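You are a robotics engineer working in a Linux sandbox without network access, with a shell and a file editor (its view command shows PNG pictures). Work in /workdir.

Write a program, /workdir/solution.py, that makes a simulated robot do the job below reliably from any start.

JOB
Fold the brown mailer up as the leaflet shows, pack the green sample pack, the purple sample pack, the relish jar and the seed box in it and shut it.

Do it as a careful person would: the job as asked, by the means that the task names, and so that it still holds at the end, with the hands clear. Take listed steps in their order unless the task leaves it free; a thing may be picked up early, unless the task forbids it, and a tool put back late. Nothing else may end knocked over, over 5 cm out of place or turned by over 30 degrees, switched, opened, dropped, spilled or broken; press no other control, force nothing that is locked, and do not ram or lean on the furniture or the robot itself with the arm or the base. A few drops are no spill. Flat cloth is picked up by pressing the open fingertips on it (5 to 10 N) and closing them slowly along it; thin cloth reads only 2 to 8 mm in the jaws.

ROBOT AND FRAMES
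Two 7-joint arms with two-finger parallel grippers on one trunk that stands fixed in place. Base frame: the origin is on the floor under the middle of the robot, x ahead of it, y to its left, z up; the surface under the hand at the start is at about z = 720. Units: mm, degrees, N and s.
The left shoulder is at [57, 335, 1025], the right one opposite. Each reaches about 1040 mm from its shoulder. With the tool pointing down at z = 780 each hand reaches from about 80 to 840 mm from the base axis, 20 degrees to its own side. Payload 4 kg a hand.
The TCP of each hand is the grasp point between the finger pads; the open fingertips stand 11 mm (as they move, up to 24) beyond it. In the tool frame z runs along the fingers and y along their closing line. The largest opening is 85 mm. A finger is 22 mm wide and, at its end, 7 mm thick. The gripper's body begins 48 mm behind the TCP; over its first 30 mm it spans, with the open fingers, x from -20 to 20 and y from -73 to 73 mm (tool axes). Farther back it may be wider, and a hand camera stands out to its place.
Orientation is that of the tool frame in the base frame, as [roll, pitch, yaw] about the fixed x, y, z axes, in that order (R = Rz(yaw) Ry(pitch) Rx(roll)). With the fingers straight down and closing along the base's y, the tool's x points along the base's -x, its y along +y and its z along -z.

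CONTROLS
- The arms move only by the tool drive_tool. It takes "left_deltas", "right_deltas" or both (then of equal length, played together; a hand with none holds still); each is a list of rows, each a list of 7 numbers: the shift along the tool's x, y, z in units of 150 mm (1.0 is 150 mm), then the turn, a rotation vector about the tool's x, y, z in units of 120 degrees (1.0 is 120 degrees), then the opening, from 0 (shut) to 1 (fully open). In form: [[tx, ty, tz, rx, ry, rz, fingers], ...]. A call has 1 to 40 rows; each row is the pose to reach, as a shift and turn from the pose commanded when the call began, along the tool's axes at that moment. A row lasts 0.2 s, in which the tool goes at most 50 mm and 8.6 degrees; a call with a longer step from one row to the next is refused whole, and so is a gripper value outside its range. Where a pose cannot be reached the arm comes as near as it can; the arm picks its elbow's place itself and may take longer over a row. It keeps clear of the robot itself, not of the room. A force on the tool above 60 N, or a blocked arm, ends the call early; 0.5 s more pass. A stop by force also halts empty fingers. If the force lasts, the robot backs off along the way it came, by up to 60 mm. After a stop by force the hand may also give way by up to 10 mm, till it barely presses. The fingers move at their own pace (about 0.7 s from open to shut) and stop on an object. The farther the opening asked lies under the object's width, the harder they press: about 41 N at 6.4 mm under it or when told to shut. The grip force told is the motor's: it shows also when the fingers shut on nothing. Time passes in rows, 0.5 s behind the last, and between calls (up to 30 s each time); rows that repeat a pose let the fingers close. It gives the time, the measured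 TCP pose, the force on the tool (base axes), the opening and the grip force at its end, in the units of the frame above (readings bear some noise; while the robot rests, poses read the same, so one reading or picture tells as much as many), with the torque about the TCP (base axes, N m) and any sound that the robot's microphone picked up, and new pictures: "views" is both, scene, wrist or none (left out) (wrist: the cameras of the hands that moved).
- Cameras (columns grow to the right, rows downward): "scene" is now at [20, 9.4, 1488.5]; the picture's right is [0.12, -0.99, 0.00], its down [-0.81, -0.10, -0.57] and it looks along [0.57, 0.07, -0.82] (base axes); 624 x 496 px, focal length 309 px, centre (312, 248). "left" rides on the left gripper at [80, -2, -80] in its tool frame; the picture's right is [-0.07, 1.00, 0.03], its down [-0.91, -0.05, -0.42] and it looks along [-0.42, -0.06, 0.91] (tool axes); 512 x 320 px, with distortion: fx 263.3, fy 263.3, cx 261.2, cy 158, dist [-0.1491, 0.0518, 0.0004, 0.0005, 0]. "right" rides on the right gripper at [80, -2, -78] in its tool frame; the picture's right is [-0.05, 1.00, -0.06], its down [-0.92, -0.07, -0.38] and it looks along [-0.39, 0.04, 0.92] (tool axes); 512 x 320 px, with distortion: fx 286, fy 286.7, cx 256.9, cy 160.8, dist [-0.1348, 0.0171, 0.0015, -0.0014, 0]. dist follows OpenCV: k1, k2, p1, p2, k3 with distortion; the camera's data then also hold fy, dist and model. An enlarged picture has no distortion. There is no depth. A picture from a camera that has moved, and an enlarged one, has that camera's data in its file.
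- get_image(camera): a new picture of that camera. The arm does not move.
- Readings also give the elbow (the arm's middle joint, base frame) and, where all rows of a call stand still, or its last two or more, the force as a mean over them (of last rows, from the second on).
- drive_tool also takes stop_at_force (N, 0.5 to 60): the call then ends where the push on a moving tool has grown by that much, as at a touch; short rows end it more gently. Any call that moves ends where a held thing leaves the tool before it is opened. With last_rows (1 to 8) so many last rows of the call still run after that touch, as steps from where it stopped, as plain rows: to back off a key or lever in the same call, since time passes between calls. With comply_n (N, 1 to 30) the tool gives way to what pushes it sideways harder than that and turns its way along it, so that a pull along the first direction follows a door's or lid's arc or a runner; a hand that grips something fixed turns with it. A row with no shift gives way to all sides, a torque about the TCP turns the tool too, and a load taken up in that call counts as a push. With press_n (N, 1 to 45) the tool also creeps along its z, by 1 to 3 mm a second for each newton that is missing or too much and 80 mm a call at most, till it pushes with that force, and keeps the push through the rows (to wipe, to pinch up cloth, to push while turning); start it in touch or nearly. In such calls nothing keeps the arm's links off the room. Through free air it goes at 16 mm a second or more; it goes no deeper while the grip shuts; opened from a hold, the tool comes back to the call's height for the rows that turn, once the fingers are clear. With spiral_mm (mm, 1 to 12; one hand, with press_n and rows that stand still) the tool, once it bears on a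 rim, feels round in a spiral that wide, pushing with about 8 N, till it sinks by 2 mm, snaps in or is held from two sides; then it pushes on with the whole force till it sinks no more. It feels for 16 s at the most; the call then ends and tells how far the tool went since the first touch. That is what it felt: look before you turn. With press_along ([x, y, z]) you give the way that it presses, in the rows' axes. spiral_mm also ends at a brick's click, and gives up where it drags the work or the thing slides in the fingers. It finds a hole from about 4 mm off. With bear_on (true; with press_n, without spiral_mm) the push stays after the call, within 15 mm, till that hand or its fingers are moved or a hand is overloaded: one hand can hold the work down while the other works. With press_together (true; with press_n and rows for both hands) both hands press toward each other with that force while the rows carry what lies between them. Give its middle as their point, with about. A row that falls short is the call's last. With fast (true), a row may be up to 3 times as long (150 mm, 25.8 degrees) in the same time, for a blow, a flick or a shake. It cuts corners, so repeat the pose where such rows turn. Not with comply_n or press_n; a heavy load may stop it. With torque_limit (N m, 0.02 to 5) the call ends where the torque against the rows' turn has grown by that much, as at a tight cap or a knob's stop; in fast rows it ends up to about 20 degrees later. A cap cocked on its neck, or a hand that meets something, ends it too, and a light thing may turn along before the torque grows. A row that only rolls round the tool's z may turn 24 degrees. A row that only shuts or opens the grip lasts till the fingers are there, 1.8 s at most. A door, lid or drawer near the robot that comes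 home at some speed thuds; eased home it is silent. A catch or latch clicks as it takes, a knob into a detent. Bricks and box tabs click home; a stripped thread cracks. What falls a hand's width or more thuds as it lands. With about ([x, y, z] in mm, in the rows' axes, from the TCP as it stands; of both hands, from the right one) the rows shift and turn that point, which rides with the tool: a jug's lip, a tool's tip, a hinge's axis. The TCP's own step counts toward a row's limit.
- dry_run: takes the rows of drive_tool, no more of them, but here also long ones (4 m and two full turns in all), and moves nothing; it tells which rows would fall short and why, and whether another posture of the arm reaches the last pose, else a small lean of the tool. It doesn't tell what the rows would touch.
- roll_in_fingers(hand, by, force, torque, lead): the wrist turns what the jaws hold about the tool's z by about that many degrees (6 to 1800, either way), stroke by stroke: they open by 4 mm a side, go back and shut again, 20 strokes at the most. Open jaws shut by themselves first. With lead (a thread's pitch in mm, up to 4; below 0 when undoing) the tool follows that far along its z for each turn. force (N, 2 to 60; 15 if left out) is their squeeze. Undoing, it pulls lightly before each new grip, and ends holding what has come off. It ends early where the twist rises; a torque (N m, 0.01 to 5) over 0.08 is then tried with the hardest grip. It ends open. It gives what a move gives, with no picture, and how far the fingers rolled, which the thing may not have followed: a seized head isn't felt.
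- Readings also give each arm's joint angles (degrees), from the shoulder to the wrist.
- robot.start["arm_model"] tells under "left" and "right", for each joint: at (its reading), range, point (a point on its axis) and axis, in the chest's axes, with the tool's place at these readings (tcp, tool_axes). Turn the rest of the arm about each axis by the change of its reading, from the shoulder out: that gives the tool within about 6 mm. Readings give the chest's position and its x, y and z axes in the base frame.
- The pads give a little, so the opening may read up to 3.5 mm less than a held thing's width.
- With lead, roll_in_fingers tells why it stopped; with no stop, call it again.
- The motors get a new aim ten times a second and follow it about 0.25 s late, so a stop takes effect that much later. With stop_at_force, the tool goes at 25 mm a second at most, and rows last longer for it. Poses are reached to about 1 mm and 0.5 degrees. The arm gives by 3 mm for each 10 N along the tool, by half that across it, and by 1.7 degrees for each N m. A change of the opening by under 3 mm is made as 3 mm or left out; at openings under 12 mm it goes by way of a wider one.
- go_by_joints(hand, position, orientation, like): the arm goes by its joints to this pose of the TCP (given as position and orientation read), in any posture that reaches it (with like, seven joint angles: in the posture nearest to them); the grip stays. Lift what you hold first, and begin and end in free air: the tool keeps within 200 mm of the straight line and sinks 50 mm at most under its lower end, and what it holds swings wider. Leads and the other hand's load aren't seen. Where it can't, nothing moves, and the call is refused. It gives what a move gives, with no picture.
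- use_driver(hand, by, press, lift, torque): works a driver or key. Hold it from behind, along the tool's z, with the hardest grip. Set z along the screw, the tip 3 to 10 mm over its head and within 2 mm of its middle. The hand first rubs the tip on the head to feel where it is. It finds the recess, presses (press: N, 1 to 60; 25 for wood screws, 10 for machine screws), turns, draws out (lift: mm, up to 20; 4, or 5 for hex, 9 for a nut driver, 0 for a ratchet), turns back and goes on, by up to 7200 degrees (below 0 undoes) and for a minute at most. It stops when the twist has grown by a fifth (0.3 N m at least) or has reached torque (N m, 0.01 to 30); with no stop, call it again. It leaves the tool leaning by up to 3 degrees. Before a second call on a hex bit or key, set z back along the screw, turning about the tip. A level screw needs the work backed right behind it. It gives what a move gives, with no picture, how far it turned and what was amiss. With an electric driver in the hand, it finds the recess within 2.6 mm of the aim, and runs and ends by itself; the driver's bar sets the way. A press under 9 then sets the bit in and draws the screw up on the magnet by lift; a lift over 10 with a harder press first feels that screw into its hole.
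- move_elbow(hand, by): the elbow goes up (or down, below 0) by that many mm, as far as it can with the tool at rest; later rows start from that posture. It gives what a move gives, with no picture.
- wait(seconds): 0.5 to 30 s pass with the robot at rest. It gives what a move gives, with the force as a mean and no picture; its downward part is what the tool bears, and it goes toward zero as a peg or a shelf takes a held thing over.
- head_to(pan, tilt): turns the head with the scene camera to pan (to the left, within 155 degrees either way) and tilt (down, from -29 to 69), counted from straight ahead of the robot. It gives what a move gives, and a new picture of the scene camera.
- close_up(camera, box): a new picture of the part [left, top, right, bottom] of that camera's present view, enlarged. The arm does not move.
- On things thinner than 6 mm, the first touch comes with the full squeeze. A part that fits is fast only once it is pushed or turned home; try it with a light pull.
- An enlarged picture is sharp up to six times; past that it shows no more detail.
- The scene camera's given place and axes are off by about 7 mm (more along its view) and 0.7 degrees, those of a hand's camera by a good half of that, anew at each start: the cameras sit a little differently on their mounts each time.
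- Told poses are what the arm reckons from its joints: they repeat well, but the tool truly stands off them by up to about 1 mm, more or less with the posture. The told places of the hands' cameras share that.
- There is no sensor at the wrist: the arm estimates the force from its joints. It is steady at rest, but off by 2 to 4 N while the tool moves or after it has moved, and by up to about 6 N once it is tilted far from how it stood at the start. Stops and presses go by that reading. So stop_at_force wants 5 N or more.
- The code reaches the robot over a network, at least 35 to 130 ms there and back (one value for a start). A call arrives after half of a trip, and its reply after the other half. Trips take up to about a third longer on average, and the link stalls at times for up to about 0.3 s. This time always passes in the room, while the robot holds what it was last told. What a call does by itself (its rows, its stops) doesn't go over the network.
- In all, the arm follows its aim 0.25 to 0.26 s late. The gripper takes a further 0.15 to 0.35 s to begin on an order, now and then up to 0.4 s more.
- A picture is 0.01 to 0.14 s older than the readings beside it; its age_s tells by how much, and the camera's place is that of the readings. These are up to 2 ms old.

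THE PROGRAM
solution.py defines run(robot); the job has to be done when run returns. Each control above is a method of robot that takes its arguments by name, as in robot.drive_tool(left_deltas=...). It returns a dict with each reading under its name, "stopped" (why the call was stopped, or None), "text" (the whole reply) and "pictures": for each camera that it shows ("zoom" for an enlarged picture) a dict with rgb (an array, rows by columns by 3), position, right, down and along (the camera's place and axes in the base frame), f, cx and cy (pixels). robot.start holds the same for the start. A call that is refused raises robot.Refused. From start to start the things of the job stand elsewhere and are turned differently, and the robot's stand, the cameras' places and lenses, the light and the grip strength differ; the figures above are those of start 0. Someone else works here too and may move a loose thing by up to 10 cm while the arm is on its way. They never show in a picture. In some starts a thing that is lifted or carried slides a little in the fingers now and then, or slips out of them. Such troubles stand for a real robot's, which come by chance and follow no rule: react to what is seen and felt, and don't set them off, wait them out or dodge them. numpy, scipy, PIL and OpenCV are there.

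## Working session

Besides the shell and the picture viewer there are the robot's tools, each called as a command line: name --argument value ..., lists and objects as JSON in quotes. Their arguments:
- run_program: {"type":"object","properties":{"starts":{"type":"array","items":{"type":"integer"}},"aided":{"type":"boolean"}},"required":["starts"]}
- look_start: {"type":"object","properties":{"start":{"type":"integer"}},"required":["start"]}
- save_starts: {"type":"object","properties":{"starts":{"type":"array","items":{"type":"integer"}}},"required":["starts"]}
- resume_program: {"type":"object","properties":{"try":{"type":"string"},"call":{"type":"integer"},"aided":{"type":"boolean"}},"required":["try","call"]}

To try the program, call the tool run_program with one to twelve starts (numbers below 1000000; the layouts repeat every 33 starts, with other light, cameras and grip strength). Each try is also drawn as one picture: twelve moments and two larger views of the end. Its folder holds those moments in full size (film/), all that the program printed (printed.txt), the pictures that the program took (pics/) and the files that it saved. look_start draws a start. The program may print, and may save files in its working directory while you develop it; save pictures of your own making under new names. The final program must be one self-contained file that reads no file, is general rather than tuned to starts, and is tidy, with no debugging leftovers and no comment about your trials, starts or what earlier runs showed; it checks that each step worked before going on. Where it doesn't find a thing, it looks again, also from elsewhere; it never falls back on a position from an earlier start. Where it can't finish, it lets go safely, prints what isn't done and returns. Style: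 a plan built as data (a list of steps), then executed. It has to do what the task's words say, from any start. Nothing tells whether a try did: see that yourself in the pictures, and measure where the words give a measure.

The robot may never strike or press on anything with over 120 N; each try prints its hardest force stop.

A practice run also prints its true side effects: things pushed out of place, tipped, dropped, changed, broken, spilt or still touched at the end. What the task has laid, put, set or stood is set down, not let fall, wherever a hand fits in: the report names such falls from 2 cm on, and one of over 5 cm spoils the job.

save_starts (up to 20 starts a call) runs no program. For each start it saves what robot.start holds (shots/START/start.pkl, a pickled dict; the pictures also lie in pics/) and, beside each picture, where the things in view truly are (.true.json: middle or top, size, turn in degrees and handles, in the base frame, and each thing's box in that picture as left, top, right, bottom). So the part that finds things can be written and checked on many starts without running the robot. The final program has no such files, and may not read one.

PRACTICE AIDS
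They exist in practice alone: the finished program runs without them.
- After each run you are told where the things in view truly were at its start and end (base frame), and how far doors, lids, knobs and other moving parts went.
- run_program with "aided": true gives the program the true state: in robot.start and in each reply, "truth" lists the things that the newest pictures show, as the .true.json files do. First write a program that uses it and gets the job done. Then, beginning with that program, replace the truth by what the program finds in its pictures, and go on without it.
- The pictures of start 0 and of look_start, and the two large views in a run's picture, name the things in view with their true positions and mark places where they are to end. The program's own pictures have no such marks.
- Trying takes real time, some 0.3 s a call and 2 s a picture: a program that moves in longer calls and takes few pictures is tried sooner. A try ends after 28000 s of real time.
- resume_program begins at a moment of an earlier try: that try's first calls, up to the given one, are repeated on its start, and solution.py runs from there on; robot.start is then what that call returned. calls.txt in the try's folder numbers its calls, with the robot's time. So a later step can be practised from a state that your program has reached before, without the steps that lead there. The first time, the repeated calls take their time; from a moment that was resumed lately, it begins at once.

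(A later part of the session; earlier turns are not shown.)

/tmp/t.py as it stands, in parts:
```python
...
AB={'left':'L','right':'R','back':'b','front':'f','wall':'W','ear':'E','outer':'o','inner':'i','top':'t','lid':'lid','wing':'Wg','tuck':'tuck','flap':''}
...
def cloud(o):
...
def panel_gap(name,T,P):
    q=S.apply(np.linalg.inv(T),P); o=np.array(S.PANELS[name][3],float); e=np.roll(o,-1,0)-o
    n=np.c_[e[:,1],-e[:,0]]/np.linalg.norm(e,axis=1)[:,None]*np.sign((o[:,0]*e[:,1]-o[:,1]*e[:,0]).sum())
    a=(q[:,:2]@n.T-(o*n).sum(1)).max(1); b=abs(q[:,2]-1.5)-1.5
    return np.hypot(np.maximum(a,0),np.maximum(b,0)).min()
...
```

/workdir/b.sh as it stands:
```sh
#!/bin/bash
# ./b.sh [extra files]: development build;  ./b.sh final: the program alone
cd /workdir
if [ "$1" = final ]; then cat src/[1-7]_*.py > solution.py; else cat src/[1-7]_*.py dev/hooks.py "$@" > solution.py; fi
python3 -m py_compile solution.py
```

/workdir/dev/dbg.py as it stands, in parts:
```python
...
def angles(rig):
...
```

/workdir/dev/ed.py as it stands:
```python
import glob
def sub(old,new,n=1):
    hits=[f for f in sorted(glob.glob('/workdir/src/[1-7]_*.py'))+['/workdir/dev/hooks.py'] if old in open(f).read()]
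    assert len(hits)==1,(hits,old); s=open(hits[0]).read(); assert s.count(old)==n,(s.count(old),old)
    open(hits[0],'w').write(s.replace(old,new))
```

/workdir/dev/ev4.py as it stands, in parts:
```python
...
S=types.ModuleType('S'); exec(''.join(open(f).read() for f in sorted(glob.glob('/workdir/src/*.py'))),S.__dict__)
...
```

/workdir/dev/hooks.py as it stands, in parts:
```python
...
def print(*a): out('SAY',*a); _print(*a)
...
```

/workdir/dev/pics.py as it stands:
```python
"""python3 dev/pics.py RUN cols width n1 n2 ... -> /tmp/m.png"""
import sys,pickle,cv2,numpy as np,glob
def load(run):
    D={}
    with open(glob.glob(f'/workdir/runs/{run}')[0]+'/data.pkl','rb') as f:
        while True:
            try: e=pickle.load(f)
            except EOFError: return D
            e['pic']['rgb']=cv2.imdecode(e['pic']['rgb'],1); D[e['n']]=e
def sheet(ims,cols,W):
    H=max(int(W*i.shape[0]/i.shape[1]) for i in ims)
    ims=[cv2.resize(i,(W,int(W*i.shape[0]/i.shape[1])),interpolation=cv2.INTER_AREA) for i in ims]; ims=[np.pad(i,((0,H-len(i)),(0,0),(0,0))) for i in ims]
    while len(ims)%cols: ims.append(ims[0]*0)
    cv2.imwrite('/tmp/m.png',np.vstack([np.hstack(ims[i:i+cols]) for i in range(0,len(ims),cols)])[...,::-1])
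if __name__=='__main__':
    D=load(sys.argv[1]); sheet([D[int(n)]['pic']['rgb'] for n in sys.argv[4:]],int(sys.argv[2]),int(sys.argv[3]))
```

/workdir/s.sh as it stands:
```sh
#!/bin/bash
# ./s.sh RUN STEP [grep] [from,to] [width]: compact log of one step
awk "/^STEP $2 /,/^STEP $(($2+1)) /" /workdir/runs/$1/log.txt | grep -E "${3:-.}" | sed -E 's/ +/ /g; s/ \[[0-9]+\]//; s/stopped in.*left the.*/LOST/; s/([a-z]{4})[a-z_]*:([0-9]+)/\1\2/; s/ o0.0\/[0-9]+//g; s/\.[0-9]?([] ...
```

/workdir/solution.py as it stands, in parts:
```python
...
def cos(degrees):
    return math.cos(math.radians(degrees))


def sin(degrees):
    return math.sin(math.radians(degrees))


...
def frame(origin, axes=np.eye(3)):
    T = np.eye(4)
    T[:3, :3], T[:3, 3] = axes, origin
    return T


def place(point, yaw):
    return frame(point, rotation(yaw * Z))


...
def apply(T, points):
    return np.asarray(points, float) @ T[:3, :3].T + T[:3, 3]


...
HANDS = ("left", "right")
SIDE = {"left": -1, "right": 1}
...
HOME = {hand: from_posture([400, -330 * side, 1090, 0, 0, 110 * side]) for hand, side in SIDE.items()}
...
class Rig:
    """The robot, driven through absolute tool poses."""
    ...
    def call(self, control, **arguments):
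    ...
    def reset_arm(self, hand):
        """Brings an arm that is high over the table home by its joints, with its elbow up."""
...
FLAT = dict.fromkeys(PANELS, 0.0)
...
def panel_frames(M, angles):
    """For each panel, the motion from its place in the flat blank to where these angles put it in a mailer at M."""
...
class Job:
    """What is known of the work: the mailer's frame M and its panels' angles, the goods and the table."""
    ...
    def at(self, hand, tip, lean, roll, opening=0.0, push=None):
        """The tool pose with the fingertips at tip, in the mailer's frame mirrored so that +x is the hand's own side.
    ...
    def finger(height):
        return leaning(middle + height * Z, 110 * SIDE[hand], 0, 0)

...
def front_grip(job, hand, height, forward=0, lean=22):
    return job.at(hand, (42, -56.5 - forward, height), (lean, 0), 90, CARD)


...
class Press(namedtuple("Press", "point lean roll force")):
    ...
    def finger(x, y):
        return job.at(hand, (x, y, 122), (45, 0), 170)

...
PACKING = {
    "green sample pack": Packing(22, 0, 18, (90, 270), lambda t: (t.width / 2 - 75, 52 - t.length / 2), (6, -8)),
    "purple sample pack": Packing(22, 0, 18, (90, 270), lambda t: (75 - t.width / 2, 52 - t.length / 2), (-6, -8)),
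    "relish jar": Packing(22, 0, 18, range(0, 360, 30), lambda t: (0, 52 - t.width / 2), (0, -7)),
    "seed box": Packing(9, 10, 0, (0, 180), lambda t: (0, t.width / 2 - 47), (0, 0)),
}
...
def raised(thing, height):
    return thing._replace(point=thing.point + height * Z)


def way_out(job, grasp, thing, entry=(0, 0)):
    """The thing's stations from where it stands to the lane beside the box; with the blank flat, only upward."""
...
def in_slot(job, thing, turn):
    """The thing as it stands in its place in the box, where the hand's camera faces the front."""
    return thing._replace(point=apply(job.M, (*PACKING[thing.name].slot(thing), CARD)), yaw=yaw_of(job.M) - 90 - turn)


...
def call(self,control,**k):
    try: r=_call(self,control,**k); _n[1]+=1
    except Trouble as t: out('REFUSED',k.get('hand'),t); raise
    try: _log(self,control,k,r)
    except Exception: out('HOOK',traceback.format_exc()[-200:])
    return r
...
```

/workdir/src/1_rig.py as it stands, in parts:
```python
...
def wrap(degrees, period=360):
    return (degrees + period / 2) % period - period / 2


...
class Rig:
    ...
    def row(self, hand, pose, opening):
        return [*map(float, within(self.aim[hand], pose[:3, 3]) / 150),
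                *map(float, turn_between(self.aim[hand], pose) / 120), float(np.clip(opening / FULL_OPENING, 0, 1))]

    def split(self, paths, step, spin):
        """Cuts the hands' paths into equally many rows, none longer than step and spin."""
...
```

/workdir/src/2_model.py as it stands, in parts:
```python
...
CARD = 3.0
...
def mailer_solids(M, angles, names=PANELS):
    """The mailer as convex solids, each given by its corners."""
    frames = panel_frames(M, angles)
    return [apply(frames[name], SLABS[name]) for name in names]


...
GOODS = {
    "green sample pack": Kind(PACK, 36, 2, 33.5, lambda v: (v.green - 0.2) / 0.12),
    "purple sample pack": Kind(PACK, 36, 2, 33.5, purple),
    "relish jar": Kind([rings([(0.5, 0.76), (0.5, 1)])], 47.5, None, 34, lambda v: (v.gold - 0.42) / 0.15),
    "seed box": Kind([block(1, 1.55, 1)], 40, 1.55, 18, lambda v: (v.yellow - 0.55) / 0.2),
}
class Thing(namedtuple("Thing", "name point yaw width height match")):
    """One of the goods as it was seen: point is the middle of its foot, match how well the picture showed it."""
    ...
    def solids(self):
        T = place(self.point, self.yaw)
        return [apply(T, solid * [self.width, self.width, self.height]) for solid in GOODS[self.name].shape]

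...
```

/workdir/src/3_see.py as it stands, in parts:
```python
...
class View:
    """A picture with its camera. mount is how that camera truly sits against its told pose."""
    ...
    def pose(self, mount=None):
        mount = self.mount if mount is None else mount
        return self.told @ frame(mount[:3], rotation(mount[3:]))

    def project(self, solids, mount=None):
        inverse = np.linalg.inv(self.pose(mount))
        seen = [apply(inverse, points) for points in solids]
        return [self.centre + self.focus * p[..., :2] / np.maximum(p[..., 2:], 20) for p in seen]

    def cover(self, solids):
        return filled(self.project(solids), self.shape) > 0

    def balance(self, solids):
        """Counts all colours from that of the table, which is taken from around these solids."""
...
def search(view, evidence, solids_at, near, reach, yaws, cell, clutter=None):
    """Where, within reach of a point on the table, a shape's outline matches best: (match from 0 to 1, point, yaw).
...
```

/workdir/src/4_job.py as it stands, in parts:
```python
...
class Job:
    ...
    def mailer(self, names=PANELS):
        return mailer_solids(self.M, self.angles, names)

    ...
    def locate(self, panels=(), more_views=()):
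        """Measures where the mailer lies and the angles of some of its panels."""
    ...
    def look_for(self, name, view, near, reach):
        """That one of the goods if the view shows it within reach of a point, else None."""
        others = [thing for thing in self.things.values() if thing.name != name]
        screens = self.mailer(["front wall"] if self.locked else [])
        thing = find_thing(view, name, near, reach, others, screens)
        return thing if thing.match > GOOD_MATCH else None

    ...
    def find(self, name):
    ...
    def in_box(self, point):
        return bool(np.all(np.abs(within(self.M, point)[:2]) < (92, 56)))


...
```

```bash
cd /workdir && python3 - <<'E'
import json,glob
from collections import defaultdict
N=defaultdict(list)
for d in sorted(glob.glob('shots/*'),key=lambda s:int(s.split('/')[1])):
    seen=set()
    for f in glob.glob(d+'/**/*.true.json',recursive=True):
        J=json.load(open(f)); J=J if isinstance(J,list) else J.get('things',[])
        for t in J:
            c=t.get('centre')
            if c and not t['name'].startswith(('brown','sample','relish','seed')) and (t['name'],int(c[0])) not in seen:
                seen.add((t['name'],int(c[0]))); N[t['name']].append((d.split('/')[1],[int(v) for v in c],t.get('size')))
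print(len(glob.glob('shots/*')))
for n,v in N.items():
    print(n,len(v),v[0][2],' '.join(f"{s}:{c[0]},{c[1]}" for s,c,_ in sorted(v,key=lambda e:abs(e[1][1]))[:12 if 'bott' in n else 4]))
E
./s.sh 041_start23 19 'SEE|pick|PICK' 1,20 170; ./s.sh 041_start17 21 'SEE|pick|set_' 6,18 170; ./s.sh 041_start134 5 'SEE|pick' 1,9 170
```

```text
41
short comb 4 [24.0, 169.0, 108.0] 61:667,397 127:667,397 160:667,397 4:728,494
spray bottle 1 [111.0, 58.0, 270.0] 9:375,588
keeper bar 4 [22.0, 161.0, 11.0] 23:597,563 23:486,582 10:602,602 10:504,690
tall comb 1 [22.0, 158.0, 122.0] 10:737,649
rod rest 2 [194.0, 89.0, 17.0] 23:533,840 10:529,924
 SEE purp s [912 325] y159 w33 m0.82 err[-2 0] y1 w-0.6
 PICK purp left 180 -40 0 False
 #296 pick1281 l[-387 356 84] F[-2 0 1] o85.2/0 
 #297 pick1282 pic36 
 SEE purp l [915 328] y158 w37 m0.80 err[0 3] y0 w3.0
 #298 pick1287 l[-382 382 57] F[-2 -1 2] o85.2/0 
 #299 pick1288 l[-373 406 24] F[-2 -1 0] o85.2/0 
 #300 pick1291 l[-372 409 21] F[-2 -1 0] o71.2/0 sam[916,327,745]y158t0
 #301 pick1291 l[-372 409 20] F[-2 0 0] o68.4/0 sam[917,328,745]y158t0
 #302 pick1291 l[-372 409 20] F[-2 0 0] o66.8/2 
 SEE purp s [914 328] y159 w33 m0.82 err[-3 0] y1 w-0.6
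 SEE purp s [915 328] y158 w33 m0.82 err[-2 0] y0 w-0.6
 PICK purp left 180 -40 0 False
 #311 pick1281 l[-392 359 85 ] F[-1 0 0] o85.2/0 
 #312 pick1282 pic40 
 SEE purp l [917 331] y159 w36 m0.80 err[-0 3] y1 w2.6
 #313 pick1287 l[-385 384 57] F[-2 1 1] o85.2/0 
 #314 pick1288 l[-376 407 25 ] F[-1 -1 0] o85.2/0 
 #315 pick1291 l[-375 411 21] F[-1 -1 0] o71.2/0 sam[918,330,745]y158t0
 #316 pick1291 l[-375 411 20] F[-1 -1 0] o68.4/0 sam[919,331,745]y158t0
 #343 pick1288 r[238 231 14] F[2 -2 1] o81.3/0 
 #344 pick1291 r[238 232 9] F[2 -2 2] o62.7/12 
 #345 set_down1327 r[0 -36 77] F[2 -2 -1] o62.7/12 see[487,-17,799]y0t0
 #346 set_down1331 r[-0 -36 12] F[3 -2 2] o62.7/12 see[488,-17,735]y0t0
 #347 set_down1336 r[-0 -36 13] F[2 -1 -1] o69.3/0 
 #348 set_down1338 r[-0 -36 164] F[2 -2 0] o69.3/0 
 SEE seed s [498 -16] y161 w38 m0.65 err[10 0] y-19 w-2.4
 SEE seed s [488 -16] y-1 w42 m0.64 err[0 0] y-1 w1.1
 #354 pick1281 l[-0 -35 93] F[1 0 1] o85.2/0 
 #355 pick1282 pic51 
 SEE seed l [498 -17 ] y19 w39 m0.72 err[10 0 ] y19 w-1.4
 #356 pick1287 l[3 -25 54 ] F[0 -1 0] o68.4/0 
 #357 pick1288 l[3 -25 29] F[0 1 1] o68.4/0 sam[529,-75,742]y90t0 stopped in row 7 (left hand): the force on the tool changed by as much as was asked; the c
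 SEE seed s [ 558 -291] y107 w36 m0.70 err[0 2] y-0 w-1.0
 #51 pick1281 r[230 184 92] F[0 0 1] o85.1/0 
 #52 pick1282 pic17 
 SEE seed r [ 558 -295] y106 w36 m0.71 err[ 0 -1] y-1 w-0.4
 #53 pick1287 r[234 186 53] F[-1 1 0] o75.3/0 see[479,-265,729]y111t0
 #54 pick1288 r[234 186 13] F[0 0 1] o75.3/0 
 #55 pick1291 r[234 186 8] F[0 0 2] o54.3/0 
 #56 pick1291 r[235 186 7] F[0 0 2] o51.2/0 
 #57 pick1291 r[235 186 7] F[0 0 2] o48.4/0 
```

```bash
cd /workdir && ./s.sh 041_start26 21 'SEE|pick1291|pick1288|set_|SAY' 1,32 150 | sed -E 's/ (sam|rel)\[[^ ]*//g'; echo; ./s.sh 041_start17 3 'SEE|pick1291|set_' 1,12 150; grep -E 'pick:12(67|91)|set_down:130' runs/040_start20/log.txt | grep -B2 'left the' | cut -c1-190 | sed -E 's/ +/ /g'
```

```text
 SEE seed s [420 319] y90 w38 m0.78 err[ 0 -0] y-0 w-1.1
 SEE seed l [420 320] y90 w39 m0.78 err[0 0] y-0 w-0.6
 #344 set_down1327 l[-0 -37 76] F[1 0 -1] o61.7/8 see[488,-19,791]y1t0
 #345 set_down1331 l[-0 -37 12] F[1 -1 1] o61.7/8 see[488,-19,726]y1t0
 #346 set_down1336 l[-0 -37 12] F[1 -1 0] o68.0/0 
 #347 set_down1338 l[-0 -37 163 ] F[1 -1 -3] o68.0/0 
 SEE seed s [501 -18] y25 w36 m0.61 err[13 0] y24 w-3.2
 SEE seed s [503 -18] y-0 w41 m0.61 err[15 0] y-1 w1.3
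 SEE seed l [502 -17] y-12 w40 m0.66 err[12 1] y-13 w0.4
SAY Trying to pack the seed box: a finger met something on its way to the seed box
 SEE seed s [503 -18] y-1 w41 m0.63 err[14 0] y-2 w1.5
 SEE seed s [501 -18] y24 w36 m0.63 err[12 0] y23 w-3.5
 SEE seed l [490 -20] y1 w39 m0.74 err[ 1 -1] y0 w-0.1
 #370 set_down1327 l[-0 -36 76] F[-1 0 -1] o61.7/8 lid=-1 tuck=56 see[489,-18,790]y1t0
 #371 set_down1331 l[-0 -37 12] F[-1 -1 4] o61.7/8 see[488,-19,727]y1t0
 #372 set_down1336 l[-0 -37 12] F[1 0 0] o68.0/0 
 #373 set_down1338 l[-0 -37 163] F[0 -1 -3] o68.0/0 
 SEE seed s [501 -18] y25 w37 m0.62 err[13 0] y24 w-3.0
 SEE seed s [503 -18] y-1 w41 m0.62 err[15 0] y-2 w1.4
 SEE seed l [488 -18] y1 w41 m0.73 err[0 0] y0 w1.2
 #385 set_down1327 l[0 -36 76] F[2 -3 -2] o61.1/11 lid=-2 tuck=57 see[490,-19,791]y1t0
 #386 set_down1331 l[-0 -36 12] F[0 -2 2] o61.7/12 see[490,-19,726]y1t0
 #387 set_down1336 l[0 -36 11] F[0 -1 -1] o67.7/0 
 #388 set_down1338 l[0 -36 162] F[0 0 -2] o67.7/0 tuck=56 lid=-1
 SEE seed s [502 -18] y160 w37 m0.64 err[12 0] y-21 w-3.0
 SEE seed s [503 -18] y0 w41 m0.64 err[13 0] y-1 w1.4
 SEE seed l [502 -18 ] y0 w41 m0.76 err[12 1 ] y-1 w1.6
 #400 set_down1327 l[0 -36 76] F[0 0 -1] o61.7/11 lid=-1 tuck=59 see[482,-20,790]y1t0
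 #401 set_down1331 l[0 -36 68] F[-1 0 -2] o61.7/10 see[482,-20,782]y1t2 stopped in row 5 (left hand): the force on the tool changed by as much as was 
 #402 set_down1336 l[-0 -36 69] F[-1 0 -2] o68.0/0 see[506,-18,737]y-179t140
 #403 set_down1338 l[-0 -36 220] F[-1 0 -2] o68.0/0 
 SEE seed s [509 -18 ] y-5 w40 m0.77 err[3 0 ] y-6 w0.6

 SEE purp s [808 -96 ] y18 w34 m0.82 err[-1 1 ] y1 w-0.8
 SEE purp l [810 -91] y17 w37 m0.80 err[0 5] y-0 w2.6
 #42 set_down1327 l[262 65 29 ] F[1 1 0] o32.4/0 LOST
 SEE purp s [811 -96] y17 w33 m0.80 err[-0 0] y-0 w-1.3
 SEE purp s [810 -96] y17 w33 m0.81 err[-0 0] y0 w-1.3
 SEE purp l [812 -92] y17 w36 m0.80 err[1 4] y0 w1.9
 #61 set_down1327 l[339 1 31] F[4 2 -2] o30.3/9 sam[829,-193,750]y59t0
 #62 set_down1331 l[339 2 21] F[2 1 0] o30.3/10 sam[830,-193,739]y59t0
 #63 set_down1336 l[338 2 22] F[2 0 0] o46.8/0 
 #64 set_down1338 l[281 -9 70] F[3 1 0] o46.8/0 
 SEE purp s [ 828 -190] y59 w32 m0.77 err[-1 2] y0 w-2.1
 #28 [61] set_down:1303 r[-315.2 31.6 31.2] F[-1 0 0] o33.3/6 sam[824,-324,737]y60t0
 #29 [62] set_down:1307 r[-315.1 31.2 22.5] F[0 0 2] o33.3/7 sam[824,-324,728]y60t0
 #40 [80] pick:1267 l[-145.4 -407.7 22.2] F[0 0 1] o36.3/0 sam[985,119,728]y89t0 stopped in row 1 (left hand): the held thing left the tool; the commanded pose is now the 
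--
 #71 [127] set_down:1307 r[-275.3 145.4 8.8] F[-1 2 1] o60.7/10 see[721,-385,721]y-90t0
 #336 [687] pick:1267 r[306. 315.3 22.6] F[1 0 2] o33.7/6 sam[825,-323,728]y60t0
 #337 [689] set_down:1303 r[302.7 212.5 65.8] F[1 0 1] o30.0/0 sam[759,-318,728]y44t0 stopped in row 9 (right hand): the held thing left the tool; the commanded pose is now the
```

```bash
cd /workdir && python3 - <<'E'
import re,glob
for d in sorted(glob.glob('runs/04[01]_*')):
    o=[]
    for b in open(d+'/log.txt').read().split(' PICK ')[1:]:
        b=b.split('go_home')[0]; h=b.split('\n')[0].split()
        g=re.findall(r'pick:\d+ .*? o([\d.]+)/(\d+)',b)[3:]; s=re.findall(r'set_down:\d+ .*? o([\d.]+)/(\d+)(.*)',b)
        if s: o.append(f"{h[0][0]}{h[3]}:{g[-1][1]}{'+'*(len(g)-1)}"+('LOST' if any('left the' in x[2] for x in s) else ''))
    print(d[5:],*o)
E
./s.sh 041_start17 3 'pick12' 1,7 150; ./s.sh 041_start134 13 '=' 1,7
```

```text
040_start20 g-15:7 p-50:6++ r0:18 s0:10 g18:6LOST g18:15+ p18:7+ r18:18 s0:12
040_start3 g-15:6 r-40:18 s0:9 g18:5 p18:10+ r18:18 s0:9
040_start68 g0:6 p-15:10+ s0:7
041_start134 g0:5 p-15:8+ s0:7 g18:6+ p18:8+ r18:19 s0:9
041_start17 g0:9 p-50:33+LOST p-50:10++ s15:9 g18:6 p18:9++ r18:26 s0:12
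041_start23 g-15:8 s-40:10 g18:12+ p-40:5++ p18:8+ r18:21 s0:10
041_start26 g0:8 p-40:10+ s-40:11 g18:5 p18:8 r18:18 s0:8 s0:8 s0:11+ s0:10+
041_start27 p0:8+ r0:6
041_start3 g-15:6 r-40:18 s0:9 g18:12+ p18:9+ r18:18 s0:9
041_start68 g0:6 p-15:10+ s0:7 g18:10+ p18:5+ r18:18 s0:10
041_start9 g-40:5 r0:18 s-15:12+
 #166 fold1002 r[115 103 26] F[3 1 0] M=487,-50,722y-89t0 RlidWg=1 bW=77
 #167 fold1003 r[60 39 26] F[2 -1 2] RbE=158
 #168 fold1004 bW=76
 #169 fold1005 r[190 -0 70] F[1 1 2] M=488,-50,722y-89t0 RbE=94
 #170 fold1002 r[106 -105 26] F[0 -1 1] M=488,-51,722y-89t0 bW=67
 #171 fold1003 r[61 -36 26] F[2 4 0] M=487,-51,722y-89t0 RfE=172 fW=89
 #173 fold1005 r[190 -0 70] F[2 1 0] RfE=93
```

```bash
cd /workdir && ./s.sh 041_start17 3 'pick:' 1,7 150; grep -E '^(169|170|171)\b' runs/041_start134/calls.txt | cut -c1-160; grep -E '#(169|170|171) ' runs/041_start134/log.txt | cut -c1-20;  for s in 134 68 3 27; do for k in 12 13; do awk "/^STEP $k /,/^STEP $((k+1)) /" runs/041_start$s/log.txt | grep -E 'fold_ears|J\[' | sed -E 's/.*\[([0-9]+)\] fold.*/\1/; s/.*go_home:260//' | tr '\n' ' '; echo; done; done; ./s.sh 041_start26 17 'press_tabs|crease' 1,11
```

```text
 #36 pick1281 l[207 95 78] F[1 1 -1] o85.2/0 
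 #37 pick1282 pic13 
 #38 pick1287 l[235 82 49] F[1 0 0] o55.2/0 
 #39 pick1288 l[261 66 23] F[1 1 0] o55.2/0 
 #40 pick1291 l[263 65 21] F[1 1 0] o35.1/0 sam[811,-97,739]y17t0
 #41 pick1291 l[263 65 21] F[1 1 0] o30.3/33 sam[812,-97,739]y17t0
 #54 pick1281 l[208 98 78] F[1 0 0] o85.2/0 
169 357.4 s drive_tool
170 359.6 s drive_tool
171 364.6 s drive_tool
  #169 [357] fold_ea
  #170 [360] fold_ea
  #171 [365] fold_ea
278 283 291 295 298 303 304 308  lJ[73,12,89,96,167,-83,-51] rJ[-63,23,-88,92,22,86,83]    #159 [316] go_home:262 lJ[72,15,96,83,164,-97,-48]  
341 346 354 357 360 365 366 369  lJ[-63,23,-89,93,23,86,83] rJ[72,13,90,96,166,-84,-51] lid=-1   #179 [378] go_home:262 rJ[72,14,94,83,165,-97,-50]  
270 276 284 288 290 295 296 300  lJ[73,13,91,96,165,-84,-50] rJ[-63,23,-88,92,22,86,83]  
332 338 345 349 352 357 358 362  lJ[-63,22,-88,93,22,86,83] rJ[-62,18,-81,92,17,84,89]  
295 300 308 312 314 319 320 324  lJ[68,7,78,96,172,-82,-58] rJ[-62,23,-88,92,22,86,83]  
354 359 366 370 372 377 378 382  lJ[-63,23,-88,93,22,86,83] rJ[-62,18,-82,92,18,85,88]  
298 303 310 314 316 321 322 326  lJ[-62,17,-80,92,17,84,90] rJ[-62,23,-88,92,23,87,82]  
346 350 358 362 364 369 370 374  lJ[-63,22,-88,93,22,86,83] rJ[-62,18,-82,92,18,84,88]  
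 #246 crea1041 r[234 -8 45] F[-1 -1 0] M=512,-21,717y-90t1
 #247 crea1042 r[103 -8 68] F[0 0 0] M=514,-19,717y-89t0 RWt=3 RiW=20 fW=90 RoW=88
 #248 crea1043 r[91 -7 62] F[7 -5 21] M=514,-19,716y-89t0 RWt=86 RiW=23 RoW=91 RfE=107 RbE=107
 #249 crea1044 RWt=87 RiW=21
 #250 crea1045 r[170 -7 85] F[0 0 -1] RWt=47 RlidWg=4 RoW=50
 #261 pres1075 r[95 -8 30] F[2 -1 1] o10.6/16 RWt=69 RiW=109
 #262 pres1078 r[95 -7 29] F[5 -6 23] o9.9/17 RiW=110
 #263 pres1079 r[96 -8 30] F[-1 0 0] o30.4/0 RWt=70 RiW=109
 #264 pres1080 r[94 -14 78] F[0 -1 0] o30.4/0 
 #265 pres1083 r[94 -8 72] F[1 -2 1] 
 #266 pres1086 r[93 -7 63] F[6 -8 38] RWt=69
```

```bash
cd /workdir && cat > /tmp/e.py <<'E'
import sys; sys.path.insert(0,'/workdir/dev')
from ed import sub
sub("(125, 65, 45), (103, 68, 45)), 20)","(125, 65, 45), (103, 69, 45)), 20)")
sub("(94, 63, 40), (90, 57, 35), (91, 52, 15)), step=4, spin=4)","(91, 67.5, 45), (88, 60, 38), (88.5, 52, 22)), step=4, spin=4)")
sub('''finger(195, 85)]})
''','''finger(195, 85)]})
    job.angles["back wall"] = 90.0
''')
sub("for under in (2.5, 5.6, 8.7):","for under in np.arange(-0.6, 5 + span / 5, 3.1):")
E
python3 /tmp/e.py; cat > /tmp/elb.py <<'E'

import sys
def run(robot):
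    job=Job(robot); rig=job.rig; f=open('elb.txt','w'); rec=[]
    rig.drive({hand: [frame((*T[:2, 3], HOME[hand][2, 3]), T[:3, :3])] for hand, T in rig.aim.items()})
    for h in HANDS: rig.reset_arm(h)
    Rig.wait=lambda s,t:None
    op=Rig.opening
    Rig.opening=lambda s,h: 3 if sys._getframe(1).f_code.co_name=='front_wall_held' else op(s,h)
    dr=Rig.drive; tr=Rig.travel; mode=[0]
    def drive(s,paths,step=40.,spin=8.,touch=None,carrying=False):
        rows=s.split(paths,45,8.4); n=len(next(iter(rows.values())))
        for i in range(0,n,5):
            dr(s,{h:r[i:i+5] for h,r in rows.items()},49,8.5)
            for h in paths: rec.append((h,s.reading[h+'_elbow'],s.reading[h+'_joint angles']))
    def travel(s,goals,*a,**k):
        for i in range(max(map(len,goals.values()))):
            g={h:[p[i]] for h,p in goals.items() if i<len(p)}; tr(s,g,*a,**k)
            for h in g:
                if mode[0] and -SIDE[h]*g[h][0][1,2]<-0.4:
                    r=s.call('move_elbow',hand=h,by=300); rec.append((h,r[h+'_elbow'],r[h+'_joint angles']))
                    if mode[0]==1: print(r['text'][:200].replace('\n','|'),r['stopped'],file=f); mode[0]=2
    Rig.drive=drive; Rig.travel=travel
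    for mode[0] in (0,1):
      for fn,a in ((raise_front,()),(raise_back,()),(fold_ears,('left',)),(fold_ears,('right',)),(roll_side,('left',)),(fold_wing,('left',)),(fold_wing,('right',)),(shut_lid,())):
        job.M=place((425 if fn is raise_back else 508,-10,738),-90); job.angles={**FLAT,'tuck flap':33}; rec.clear(); t=rig.reading['time']
        try: fn(job,*a); rig.travel({h:[HOME[h]] for h in HANDS})
        except Trouble as e: print('TROUBLE',e,file=f)
        print(mode[0],fn.__name__,*a,int(rig.reading['time']-t),'s',end=' ',file=f)
        for h in HANDS:
            E=np.array([r[1] for r in rec if r[0]==h]); J=np.array([r[2] for r in rec if r[0]==h])
            print(f"| {h[0]} low{E[E[:,2].argmin()].astype(int)} J5 {J[:,4].min():.0f}..{J[:,4].max():.0f} J6 {J[:,5].min():.0f}..{J[:,5].max():.0f} J7 {J[:,6].min():.0f}..{J[:,6].max():.0f}",end=' ',file=f)
        print(file=f); f.flush()
        for h in HANDS: rig.reset_arm(h)
E
cat src/[1-7]_*.py /tmp/elb.py > solution.py; python3 -m py_compile solution.py
```

```text
(no output)
```

run_program --starts '[2]' --aided true

```text
start 2: the program ran to its end; ended at 892 s after 587 calls; force stops 0; side effects: none; picture: runs/042_start2/film.png
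truly, at the start (base frame, mm): brown mailer middle [462.0, -13.0, 722.0], turned -110.0 degrees; sample pack middle [705.0, -333.0, 738.0], turned -49.0 degrees; brown mailer inside top [466.0, -14.0, 723.0], turned -110.0 degrees; sample pack middle [737.0, 140.0, 738.0], turned -112.0 degrees; relish jar middle [702.0, 282.0, 738.0], turned -94.0 degrees; seed box middle [558.0, -293.0, 729.0], turned 107.0 degrees; brown mailer left inner wall middle [527.0, 168.0, 722.0], turned to 0.0 degrees (shut 90.0, open 0.0); brown mailer left wall top middle [516.0, 138.0, 722.0], turned to 0.0 degrees (shut 90.0, open 0.0); brown mailer left outer wall middle [505.0, 107.0, 722.0], turned to -0.0 degrees (shut 90.0, open 0.0); brown mailer left back ear middle [582.0, 72.0, 722.0], turned to 0.0 degrees (shut 90.0, open 0.0); brown mailer left front ear middle [423.0, 128.0, 722.0], turned to -0.0 degrees (shut 90.0, open 0.0); brown mailer left lid wing middle [659.0, 32.0, 722.0], turned to 0.0 degrees (shut 90.0, open 0.0); brown mailer right back ear middle [501.0, -154.0, 722.0], turned to 0.0 degrees (shut 90.0, open 0.0); brown mailer right lid wing middle [586.0, -172.0, 722.0], turned to 0.0 degrees (shut 90.0, open 0.0); brown mailer back wall middle [543.0, -42.0, 722.0], turned to -0.0 degrees (shut 90.0, open 0.0); brown mailer front wall middle [382.0, 16.0, 722.0], turned to 0.0 degrees (shut 90.0, open 0.0)
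truly, at the end (base frame, mm): brown mailer middle [463.0, -14.0, 722.0], turned -110.0 degrees; sample pack middle [705.0, -333.0, 738.0], turned -49.0 degrees; brown mailer inside top [466.0, -16.0, 724.0], turned -110.0 degrees; sample pack middle [737.0, 140.0, 738.0], turned -112.0 degrees; relish jar middle [702.0, 282.0, 738.0], turned -94.0 degrees; seed box middle [558.0, -293.0, 729.0], turned 107.0 degrees; brown mailer right inner wall middle [398.0, -195.0, 722.0], turned to -0.0 degrees (shut 90.0, open 0.0); brown mailer right wall top middle [409.0, -165.0, 722.0], turned to -0.0 degrees (shut 90.0, open 0.0); brown mailer right outer wall middle [420.0, -135.0, 722.0], turned to 0.0 degrees (shut 90.0, open 0.0); brown mailer right back ear middle [502.0, -156.0, 722.0], turned to 0.0 degrees (shut 90.0, open 0.0); brown mailer left front ear middle [423.0, 127.0, 722.0], turned to -0.0 degrees (shut 90.0, open 0.0); brown mailer left inner wall middle [527.0, 166.0, 722.0], turned to -0.0 degrees (shut 90.0, open 0.0); brown mailer left wall top middle [516.0, 136.0, 722.0], turned to -0.0 degrees (shut 90.0, open 0.0); brown mailer right front ear middle [343.0, -99.0, 722.0], turned to 0.0 degrees (shut 90.0, open 0.0); keeper bar middle [478.0, 562.0, 725.0], turned 12.0 degrees; brown mailer right lid wing middle [587.0, -174.0, 722.0], turned to 0.0 degrees (shut 90.0, open 0.0)
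truly, parts that move: brown mailer left inner wall turns from 90 (shut) to 0 (open) degrees: 0 at the start, 0 to 0 on the way, -0 at the end; brown mailer left wall top turns from 90 (shut) to 0 (open) degrees: 0 at the start, 0 to 0 on the way, -0 at the end; brown mailer left outer wall turns from 90 (shut) to 0 (open) degrees: -0 at the start, -0 to -0 on the way, 0 at the end; brown mailer left back ear turns from 90 (shut) to 0 (open) degrees: 0 at the start, 0 to 0.1 on the way, 0.1 at the end; brown mailer left front ear turns from 90 (shut) to 0 (open) degrees: -0 at the start, -0 to -0 on the way, -0 at the end; brown mailer left lid wing turns from 90 (shut) to 0 (open) degrees: 0 at the start, 0 to 0 on the way, 0 at the end; brown mailer right back ear turns from 90 (shut) to 0 (open) degrees: 0 at the start, 0 to 0 on the way, 0 at the end; brown mailer right lid wing turns from 90 (shut) to 0 (open) degrees: 0 at the start, 0 to 0 on the way, 0 at the end
```

```bash
cd /workdir && cat runs/042_start2/elb.txt | sed -E 's/ +/ /g'
```

```text
0 raise_front 38 s | l low[ 455 437 1121] J5 22..64 J6 33..86 J7 84..117 | r low[ 419 -317 1242] J5 25..93 J6 30..88 J7 71..94 
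0 raise_back 39 s | l low[ 332 641 1107] J5 22..66 J6 20..86 J7 84..120 | r low[ 455 -263 1152] J5 10..25 J6 33..99 J7 -54..80 
0 fold_ears left 52 s | l low[362 621 999] J5 35..173 J6 -82..66 J7 -60..155 | r low[ 379 -377 1294] J5 19..32 J6 23..87 J7 38..83 
0 fold_ears right 50 s | l low[ 383 362 1292] J5 20..33 J6 23..87 J7 35..84 | r low[ 352 -630 991] J5 35..176 J6 -82..67 J7 -64..157 
0 roll_side left 61 s | l low[ 382 592 1092] J5 16..65 J6 27..84 J7 92..143 | r low[ 386 -418 1275] J5 18..29 J6 12..87 J7 46..84 
0 fold_wing left 31 s | l low[ 298 665 1114] J5 10..27 J6 -37..88 J7 64..87 | r low[ 378 -381 1295] J5 19..34 J6 24..87 J7 38..83 
0 fold_wing right 33 s | l low[ 381 364 1294] J5 20..32 J6 24..87 J7 35..84 | r low[ 340 -632 1111] J5 11..23 J6 -35..86 J7 73..87 
0 shut_lid 57 s | l low[ 476 375 1055] J5 -8..34 J6 24..85 J7 4..89 | r low[ 429 -233 1202] J5 17..88 J6 37..106 J7 -42..122 
time: 418.8|left_position: [533.2, -12.0, 857.5]|left_orientation: [-147.2, 0.0, -179.9]|left_ft_force: [2.4, -2.1, -1.2]|left_torque: [0.06, 0.29, -0.13]|left_opening: 0.0|left_finger_force: 27.8|lef None
2 raise_front 41 s | l low[ 433 446 1182] J5 -16..54 J6 18..82 J7 93..171 | r low[ 419 -318 1242] J5 25..94 J6 30..88 J7 70..94 
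2 raise_back 46 s | l low[ 294 652 1159] J5 -1..52 J6 9..82 J7 94..171 | r low[ 456 -264 1152] J5 9..26 J6 33..99 J7 -53..80 
2 fold_ears left 62 s | l low[ 385 590 1080] J5 -4..54 J6 -18..82 J7 103..176 | r low[ 379 -377 1295] J5 19..32 J6 22..87 J7 38..84 
2 fold_ears right 63 s | l low[ 382 362 1293] J5 19..34 J6 23..87 J7 35..83 | r low[ 375 -604 1070] J5 7..54 J6 -18..82 J7 102..175 
2 roll_side left 80 s | l low[ 338 635 1102] J5 -13..43 J6 17..82 J7 104..176 | r low[ 343 -314 1334] J5 -63..19 J6 22..82 J7 47..133 
2 fold_wing left 37 s | l low[ 300 657 1137] J5 -132..16 J6 47..98 J7 79..174 | r low[ 376 -379 1297] J5 19..32 J6 23..87 J7 37..84 
2 fold_wing right 40 s | l low[ 379 363 1296] J5 19..33 J6 23..86 J7 35..84 | r low[ 371 -612 1029] J5 -75..16 J6 -41..82 J7 81..157 
2 shut_lid 68 s | l low[ 471 290 1098] J5 -50..33 J6 24..92 J7 21..110 | r low[ 429 -233 1200] J5 17..87 J6 37..106 J7 -41..122 
```

```bash
cd /workdir && sed -n '1,/^class Arm/p' dev/fake.py | head -n -1 > /tmp/t.py; cat >> /tmp/t.py <<'E'
from solution import cos,sin
job=S.Job.__new__(S.Job); job.M=S.place((505,-20,720),-90)
H=cKDTree(S.apply(S.front_grip(job,'right',26),np.vstack(cloud(3))))
for lean0,ly,roll in ((50,-27,180),(50,-27,160),(50,-27,145),(46,-27,130),(46,-27,110),(46,-27,90),(46,-33,145),(46,-20,165)):
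  o=''
  for angle,r in ((-58,47),(-40,38),(0,38),(45,38),(90,38),(130,38),(168,38)):
    A={**S.FLAT,'back wall':80,'front wall':90,'left front ear':-35,'left back ear':max(angle-5,-30),'tuck flap':33}; F=S.panel_frames(job.M,A)
    along, inward = np.array([cos(angle), -sin(angle), 0]), np.array([-sin(angle), -cos(angle), 0])
    T=job.at('left',(95,58.5,26)+r*along-1.5*inward,(np.interp(angle,(-30,30),(lean0,42)),np.interp(angle,(100,168),(-10,ly))),roll,push=inward); P=S.apply(T,cloud(0)[1])
    g,n=min((panel_gap(n,F[n],P),n) for n in S.PANELS if not n.startswith('right'))
    o+=f" |{''.join(AB[w] for w in n.split())}{g:.0f}"
  print(lean0,ly,roll,o,f"h{H.query(P)[0].min():.0f}")
E
./b.sh final; python3 /tmp/t.py
```

```text
50 -27 180  |LlidWg0 |LlidWg2 |LlidWg13 |LbE20 |LbE21 |LbE25 |LfE8 h74
50 -27 160  |LbE11 |LlidWg5 |LlidWg13 |LlidWg17 |LbE24 |LbE22 |LlidWg21 h79
50 -27 145  |LbE11 |LlidWg15 |LlidWg12 |LlidWg19 |LlidWg19 |LbE22 |LbE20 h73
46 -27 130  |LbE12 |LbE17 |LlidWg15 |LlidWg19 |LlidWg13 |LlidWg15 |LlidWg15 h55
46 -27 110  |LlidWg6 |LbE17 |LbE19 |LlidWg19 |LlidWg15 |LlidWg8 |LlidWg5 h44
46 -27 90  |LlidWg6 |LlidWg9 |LbE20 |LbE20 |LlidWg15 |LlidWg11 |LlidWg1 h48
46 -33 145  |LbE12 |LlidWg12 |LlidWg9 |LlidWg19 |LlidWg19 |LbE22 |LbE23 h76
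46 -20 165  |LlidWg4 |LlidWg0 |LlidWg11 |LlidWg19 |LbE23 |LbE22 |LlidWg11 h82
```

```bash
cd /workdir && cat > dev/rolls.py <<'E'
import re,glob,sys
for d in sorted(glob.glob('/workdir/runs/'+sys.argv[1])):
    st={}; o=[]
    for l in open(d+'/log.txt'):
        if l.startswith(' LOC'): continue
        st.update(re.findall(r' (\w+)=(-?[\d.]+)',l))
        m=re.search(r'(press_tabs|crease_wall_top):\d+ ([lr])\[.*?\] F\[ ?(-?\d+) +(-?\d+) +(-?\d+)\] o([\d.]+)/(\d+)',l)
        if m:
            s=m[2].upper(); a=f"{st.get(s+'Wt')}+{st.get(s+'iW')}"
            if m[1][0]=='c':
                if int(m[5])>8: o.append(f"\n {s} iron {a}")
            elif 5<float(m[6])<20 or int(m[5])>8 or 'click' in l: o.append(f"{a}"+(f"o{m[6]}" if 5<float(m[6])<20 else '')+f"F{m[3]},{m[5]}"+'*'*l.count('click'))
    print(d.split('/')[-1],*o)
E
python3 dev/rolls.py '041_*' | cut -c1-150
```

```text
041_start134 
 L iron 81+27 78+103o9.5F-3,0 79+101o9.5F-7,21 80+100F-2,1** 94+86F-5,34 
 R iron 87+20 80+100o9.5F2,2 80+100o9.5F5,27 94+86F2,36
041_start17 
 L iron 81+25 71+109o9.3F-2,-1 71+109o9.3F-6,23 94+87F-4,32** 
 R iron 86+24 78+102o9.6F3,0 78+102o9.6F7,23 94+86F5,34**
041_start23 
 L iron 84+24 77+103o9.6F-4,-1 80+100o9.6F-7,21** 94+86F-5,30 
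 R iron 83+21 70+110o9.2F2,-1 81+99o9.2F5,18** 94+86F6,35
041_start26 
 L iron 82+24 70+110o9.2F1,0 81+100o9.6F-3,19** 94+87F-5,32 
 R iron 86+23 69+109o10.6F2,1 69+110o9.9F5,23 69+109F6,38 71+110o9.2F2,0 80+101o9.6F6,20** 94+86F6,38
041_start27 
 L iron 83+26 77+104o9.6F-3,3 79+101o9.6F-7,25 80+100F-1,1** 94+86F-7,31 
 R iron 27+31 38+130o14.4F-3,0 
 R iron 27+93 38+130o14.7F-4,0 
 R iron 27+93 39+130o14.4F-3,1 
 R iron 26+93 37+130o14.7F-2,-1
041_start3 
 L iron 81+27 70+110o9.7F-3,0 76+104o9.7F-7,21 94+87F-6,31** 
 R iron 81+23 69+108o10.8F4,2 69+109o10.8F5,18 94+86F2,36**
041_start68 
 L iron 53+20 69+109o10.5F1,1 69+110o10.0F-3,25 94+86F-5,31** 
 R iron 82+22 69+109o10.5F2,0 69+110o10.0F5,22 94+86F6,35**
041_start9
```

```bash
cd /workdir && cat > /tmp/e.py <<'E'
import sys; sys.path.insert(0,'/workdir/dev')
from ed import sub
sub('''        under_the_lid = np.interp(angle, (-30, 30), (50, 42)), np.interp(angle, (100, top), (-10, -27))
        lean = under_the_lid if back > 0 else (25, 0)
''','''        lean, roll = ((43, np.interp(angle, (100, top), (-10, -24))), 135) if back > 0 else ((25, 0), 180)
''')
sub("- CARD / 2 * inward, lean, 180, push=inward)","- CARD / 2 * inward, lean, roll, push=inward)")
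sub("job.at(hand, (190, 0, 70), (35, 0), 180)","job.at(hand, (190, 0, 70), (30, 0), 150)")
sub("(240, 90, 35), (235, 45, 38))","(240, 90, 25), (235, 45, 28))")
sub("(200, 33, 42), (172, 42, 42)","(200, 33, 35), (172, 42, 40)")
sub("for inner in ((79, 23), (86, 25.5), (91, 27.5)):","for inner in ((79, 23), (86, 25.5), (91, 27.5), (94.5, 28)):")
E
python3 /tmp/e.py; ./b.sh final; cat > /tmp/t.py <<'E'
import sys; sys.path.insert(0,'/workdir/dev')
from pics import *; import solution as S
ims=[]
for run in ('041_start26','041_start17'):
    D=load(run); e=[e for e in D.values() if e['step']=='pack the seed box' and e['by']=='lookouts'][1]
    th={k:S.Thing(*t) for k,t in e['things'].items()}; t=th['seed box']; job=S.Job.__new__(S.Job); job.M,job.angles,job.things,job.locked=e['M'],e['angles'],th,e['locked']
    v=S.View(e['pic'],e['cam'],e['mounts'][e['cam']]).balance(job.mailer()+t.solids()); ev=[]; se=S.search
    def spy(view,c,*a): r=se(view,c,*a); ev.append((c,r)); return r
    S.search=spy; f=job.look_for('seed box',v,t.point,(130,130)); S.search=se
    x,y=v.project([t.point[None]])[0][0].astype(int); row=[e['pic']['rgb']]
    for c,r in ev:
        im=np.ascontiguousarray(np.dstack([c*120+127]*3).astype('u1')); print(r)
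        cv2.polylines(im,[cv2.convexHull(v.project(S.Thing('seed box',r[1],r[2],40,18,0).solids())[0].astype('i4'))],True,(255,0,0)); row.append(im)
    ims+=[i[y-130:y+40,x-100:x+100] for i in row]
sheet(ims,3,260)
E
python3 /tmp/t.py
```

```text
(0.6027101278305054, array([486.32874357, -15.96921443, 717.93819629]), 0)
(0.6111067533493042, array([504.32874357, -15.96921443, 717.93819629]), 15)
(0.6429013609886169, array([487.65188706, -17.14259334, 725.93826836]), 0)
(0.6475706696510315, array([496.65188706, -17.14259334, 725.93826836]), 165)
```

View /tmp/m.png

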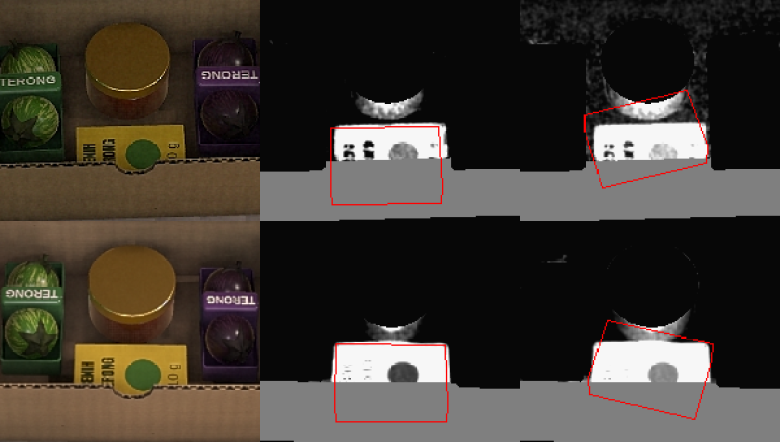

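```bash
cd /workdir && cat > /tmp/e.py <<'E'
import sys; sys.path.insert(0,'/workdir/dev')
from ed import sub
sub("view.cover([solid for other in others for solid in other.solids()])","view.cover([other.body() for other in others])")
sub('''    def bulk(self):
''','''    def body(self):
        corners = np.vstack(self.solids())
        return np.vstack([corners, corners * [1, 1, 0] + self.point[2] * Z])

    def bulk(self):
''')
sub("= 0.002, -1","= 0.002, -0.75")
sub('''    way_in = [grasp.pose(t) for t in way_out(job, grasp, goal, entry)[::-1] + [raised(goal, -0.5)]]
    guarded = 3 if boxed else 1
    rig.travel({hand: [grasp.pose(t) for t in way_out(job, grasp, thing)] + way_in[:-guarded]}, step=25, carrying=True)
''','''    if boxed and job.in_box(thing.point):
        way, guarded = [raised(thing, 8), raised(goal, 8)], 2
    else:
        way, guarded = way_out(job, grasp, thing) + way_out(job, grasp, goal, entry)[::-1], 3 if boxed else 1
    way = [grasp.pose(station) for station in way + [raised(goal, -0.5)]]
    rig.travel({hand: way[:-guarded]}, step=25, carrying=True)
''')
sub('''    touched = rig.drive({hand: way_in[-guarded:]}, step=4, touch=8, carrying=True)
    if touched and boxed and (rig.pose(hand) - grasp.pose(goal))[2, 3] > 14 and not job.in_box(thing.point):
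        job.load = grasp, raised(goal, (rig.pose(hand) - grasp.pose(goal))[2, 3])
''','''    rig.drive({hand: way[-guarded:]}, step=4, touch=8, carrying=True)
    short = (rig.pose(hand) - grasp.pose(goal))[2, 3]
    if boxed and short > 14:
        job.load = grasp, raised(goal, short)
''')
sub('''grasp.turn), PACKING[name].entry)
''','''grasp.turn), PACKING[name].entry)
    job.stowed.add(name)
''')
sub('''    job.locate()
    thing = job.find(name)
    if not job.in_box(thing.point):
        return math.inf
    goal = in_slot(job, thing, PACKING[name].turns[0])
    askew = abs(wrap(thing.yaw - goal.yaw, 180)) if GOODS[name].length else 0
    return min(1, max(0, math.dist(thing.point, goal.point) - 9, askew - 14))
''','''    """A thing that has slipped into the box should be taken once more and set in its place."""
    job.locate()
    return int(name not in job.stowed) if job.in_box(job.find(name).point) else math.inf
''')
sub("self.things, self.locked, self.retries = {}, set(), 0","self.things, self.locked, self.stowed, self.retries = {}, set(), set(), 0")
E
python3 /tmp/e.py; ./b.sh final; python3 dev/ev3.py '04[01]_*' | tr '|' '\n' | grep -E 'seed.\*' | tr '\n' '|'; echo; python3 dev/ev4.py '041_*' 12 | grep -v tuck=; grep -B8 'lid=82' runs/041_start17/log.txt | grep -o 'lid_shut.*pic[0-9]*'; grep -h 'LOC.*lid=' runs/041*/log.txt | grep -o 'lid=[0-9]*' | tr '\n' ' '
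```

```text
 65:seedS* 0.63 -1,-1 y0 w1.1 | 66:seedS* 0.63 -1,-1 y0 w1.0 | 67:seedL* 0.67 0,0 y0 w1.9 | 69:seedS* 0.62 0,0 y0 w0.9| 54:seedS* 0.59 0,0 y0 w1.2 | 55:seedS* 0.60 -1,-1 y0 w1.7 | 56:seedL* 0.60 0,-1 y0 w2.3 | 59:seedS* 0.61 0,0 y-1 w2.1 | 60:seedL* 0.60 -1,2 y0 w0.9| 57:seedS* 0.60 1,-1 y0 w1.5| 49:seedS* 0.59 0,0 y0 w1.5 | 50:seedS* 0.61 0,0 y-1 w1.4 | 51:seedL* 0.64 0,0 y0 w1.6| 64:seedS* 0.61 0,0 y0 w1.6| 47:seedS* 0.59 0,1 y0 w1.5 | 48:seedS* 0.60 0,1 y0 w1.3 | 49:seedL* 0.55 5,1 y1 w1.7| 49:seedS* 0.64 0,0 y0 w1.6| 46:seedS* 0.58 1,0 y0 w1.4|
041_start27 27 [-0.3  0.4  0.2] RbE=107(93)
041_start27 32 [-0.  -0.2  0. ] RWt=69(21) RiW=28(75)
041_start27 34 [-0.2  0.   0.2] RWt=72(21) RiW=28(78)
041_start27 36 [0.3 0.3 0.2] RWt=72(21) RiW=27(78)
041_start27 38 [-0.  -0.2  0.4] RWt=73(21) RiW=26(78)
041_start68 26 [ 1.2  0.1 -0.2] RbE=106(93)
174 fW:0.6 fE:1.5 tuck:26.0 bW:0.5 bE:6.5 oW:2.0 iW:23.5 lidWg:7.5 lid:15.1 Wt:50.3
lid=92 lid=95 lid=94 lid=95 lid=94 lid=95 lid=82 lid=93 lid=94 lid=95 lid=92 lid=43 lid=94 lid=95 lid=80 lid=92 lid=94 lid=95 lid=90 lid=95 lid=94 lid=95 lid=94 lid=95 lid=80 lid=94 
```

```bash
cd /workdir && cat > /tmp/t.py <<'E'
import sys; sys.path.insert(0,'/workdir/dev')
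from ev4 import *; from pics import sheet; import cv2
ims=[]
for run,k in (('041_start3',0),('041_start17',2)):
    D=load(run); L=[e for e in D.values() if e['step'].startswith('tuck the')]; print([(e['n'],e['cam']) for e in L])
    for e in L[k+k//2:][:2]:
        v=S.View(e['pic'],e['cam'],e['mounts'][e['cam']]); m=e['tr']['M']; M=S.place((*m['centre'][:2],e['M'][2,3]),m['yaw']); im=np.ascontiguousarray(e['pic']['rgb'])
        A={**e['angles'],'lid':91,'tuck flap':88}
        for p in v.project(S.mailer_solids(M,A,['lid'])): cv2.polylines(im,[cv2.convexHull(p.astype('i4'))],True,(0,255,0),1)
        ims.append(im if e['cam']!='scene' else im[150:430,90:540])
sheet(ims,2,400)
E
python3 /tmp/t.py
```

```text
[(52, 'scene'), (53, 'right'), (54, 'scene'), (55, 'scene'), (56, 'right'), (57, 'scene'), (58, 'scene'), (59, 'right'), (60, 'scene')]
[(56, 'scene'), (57, 'right'), (58, 'scene'), (59, 'scene'), (60, 'right'), (61, 'scene')]
```

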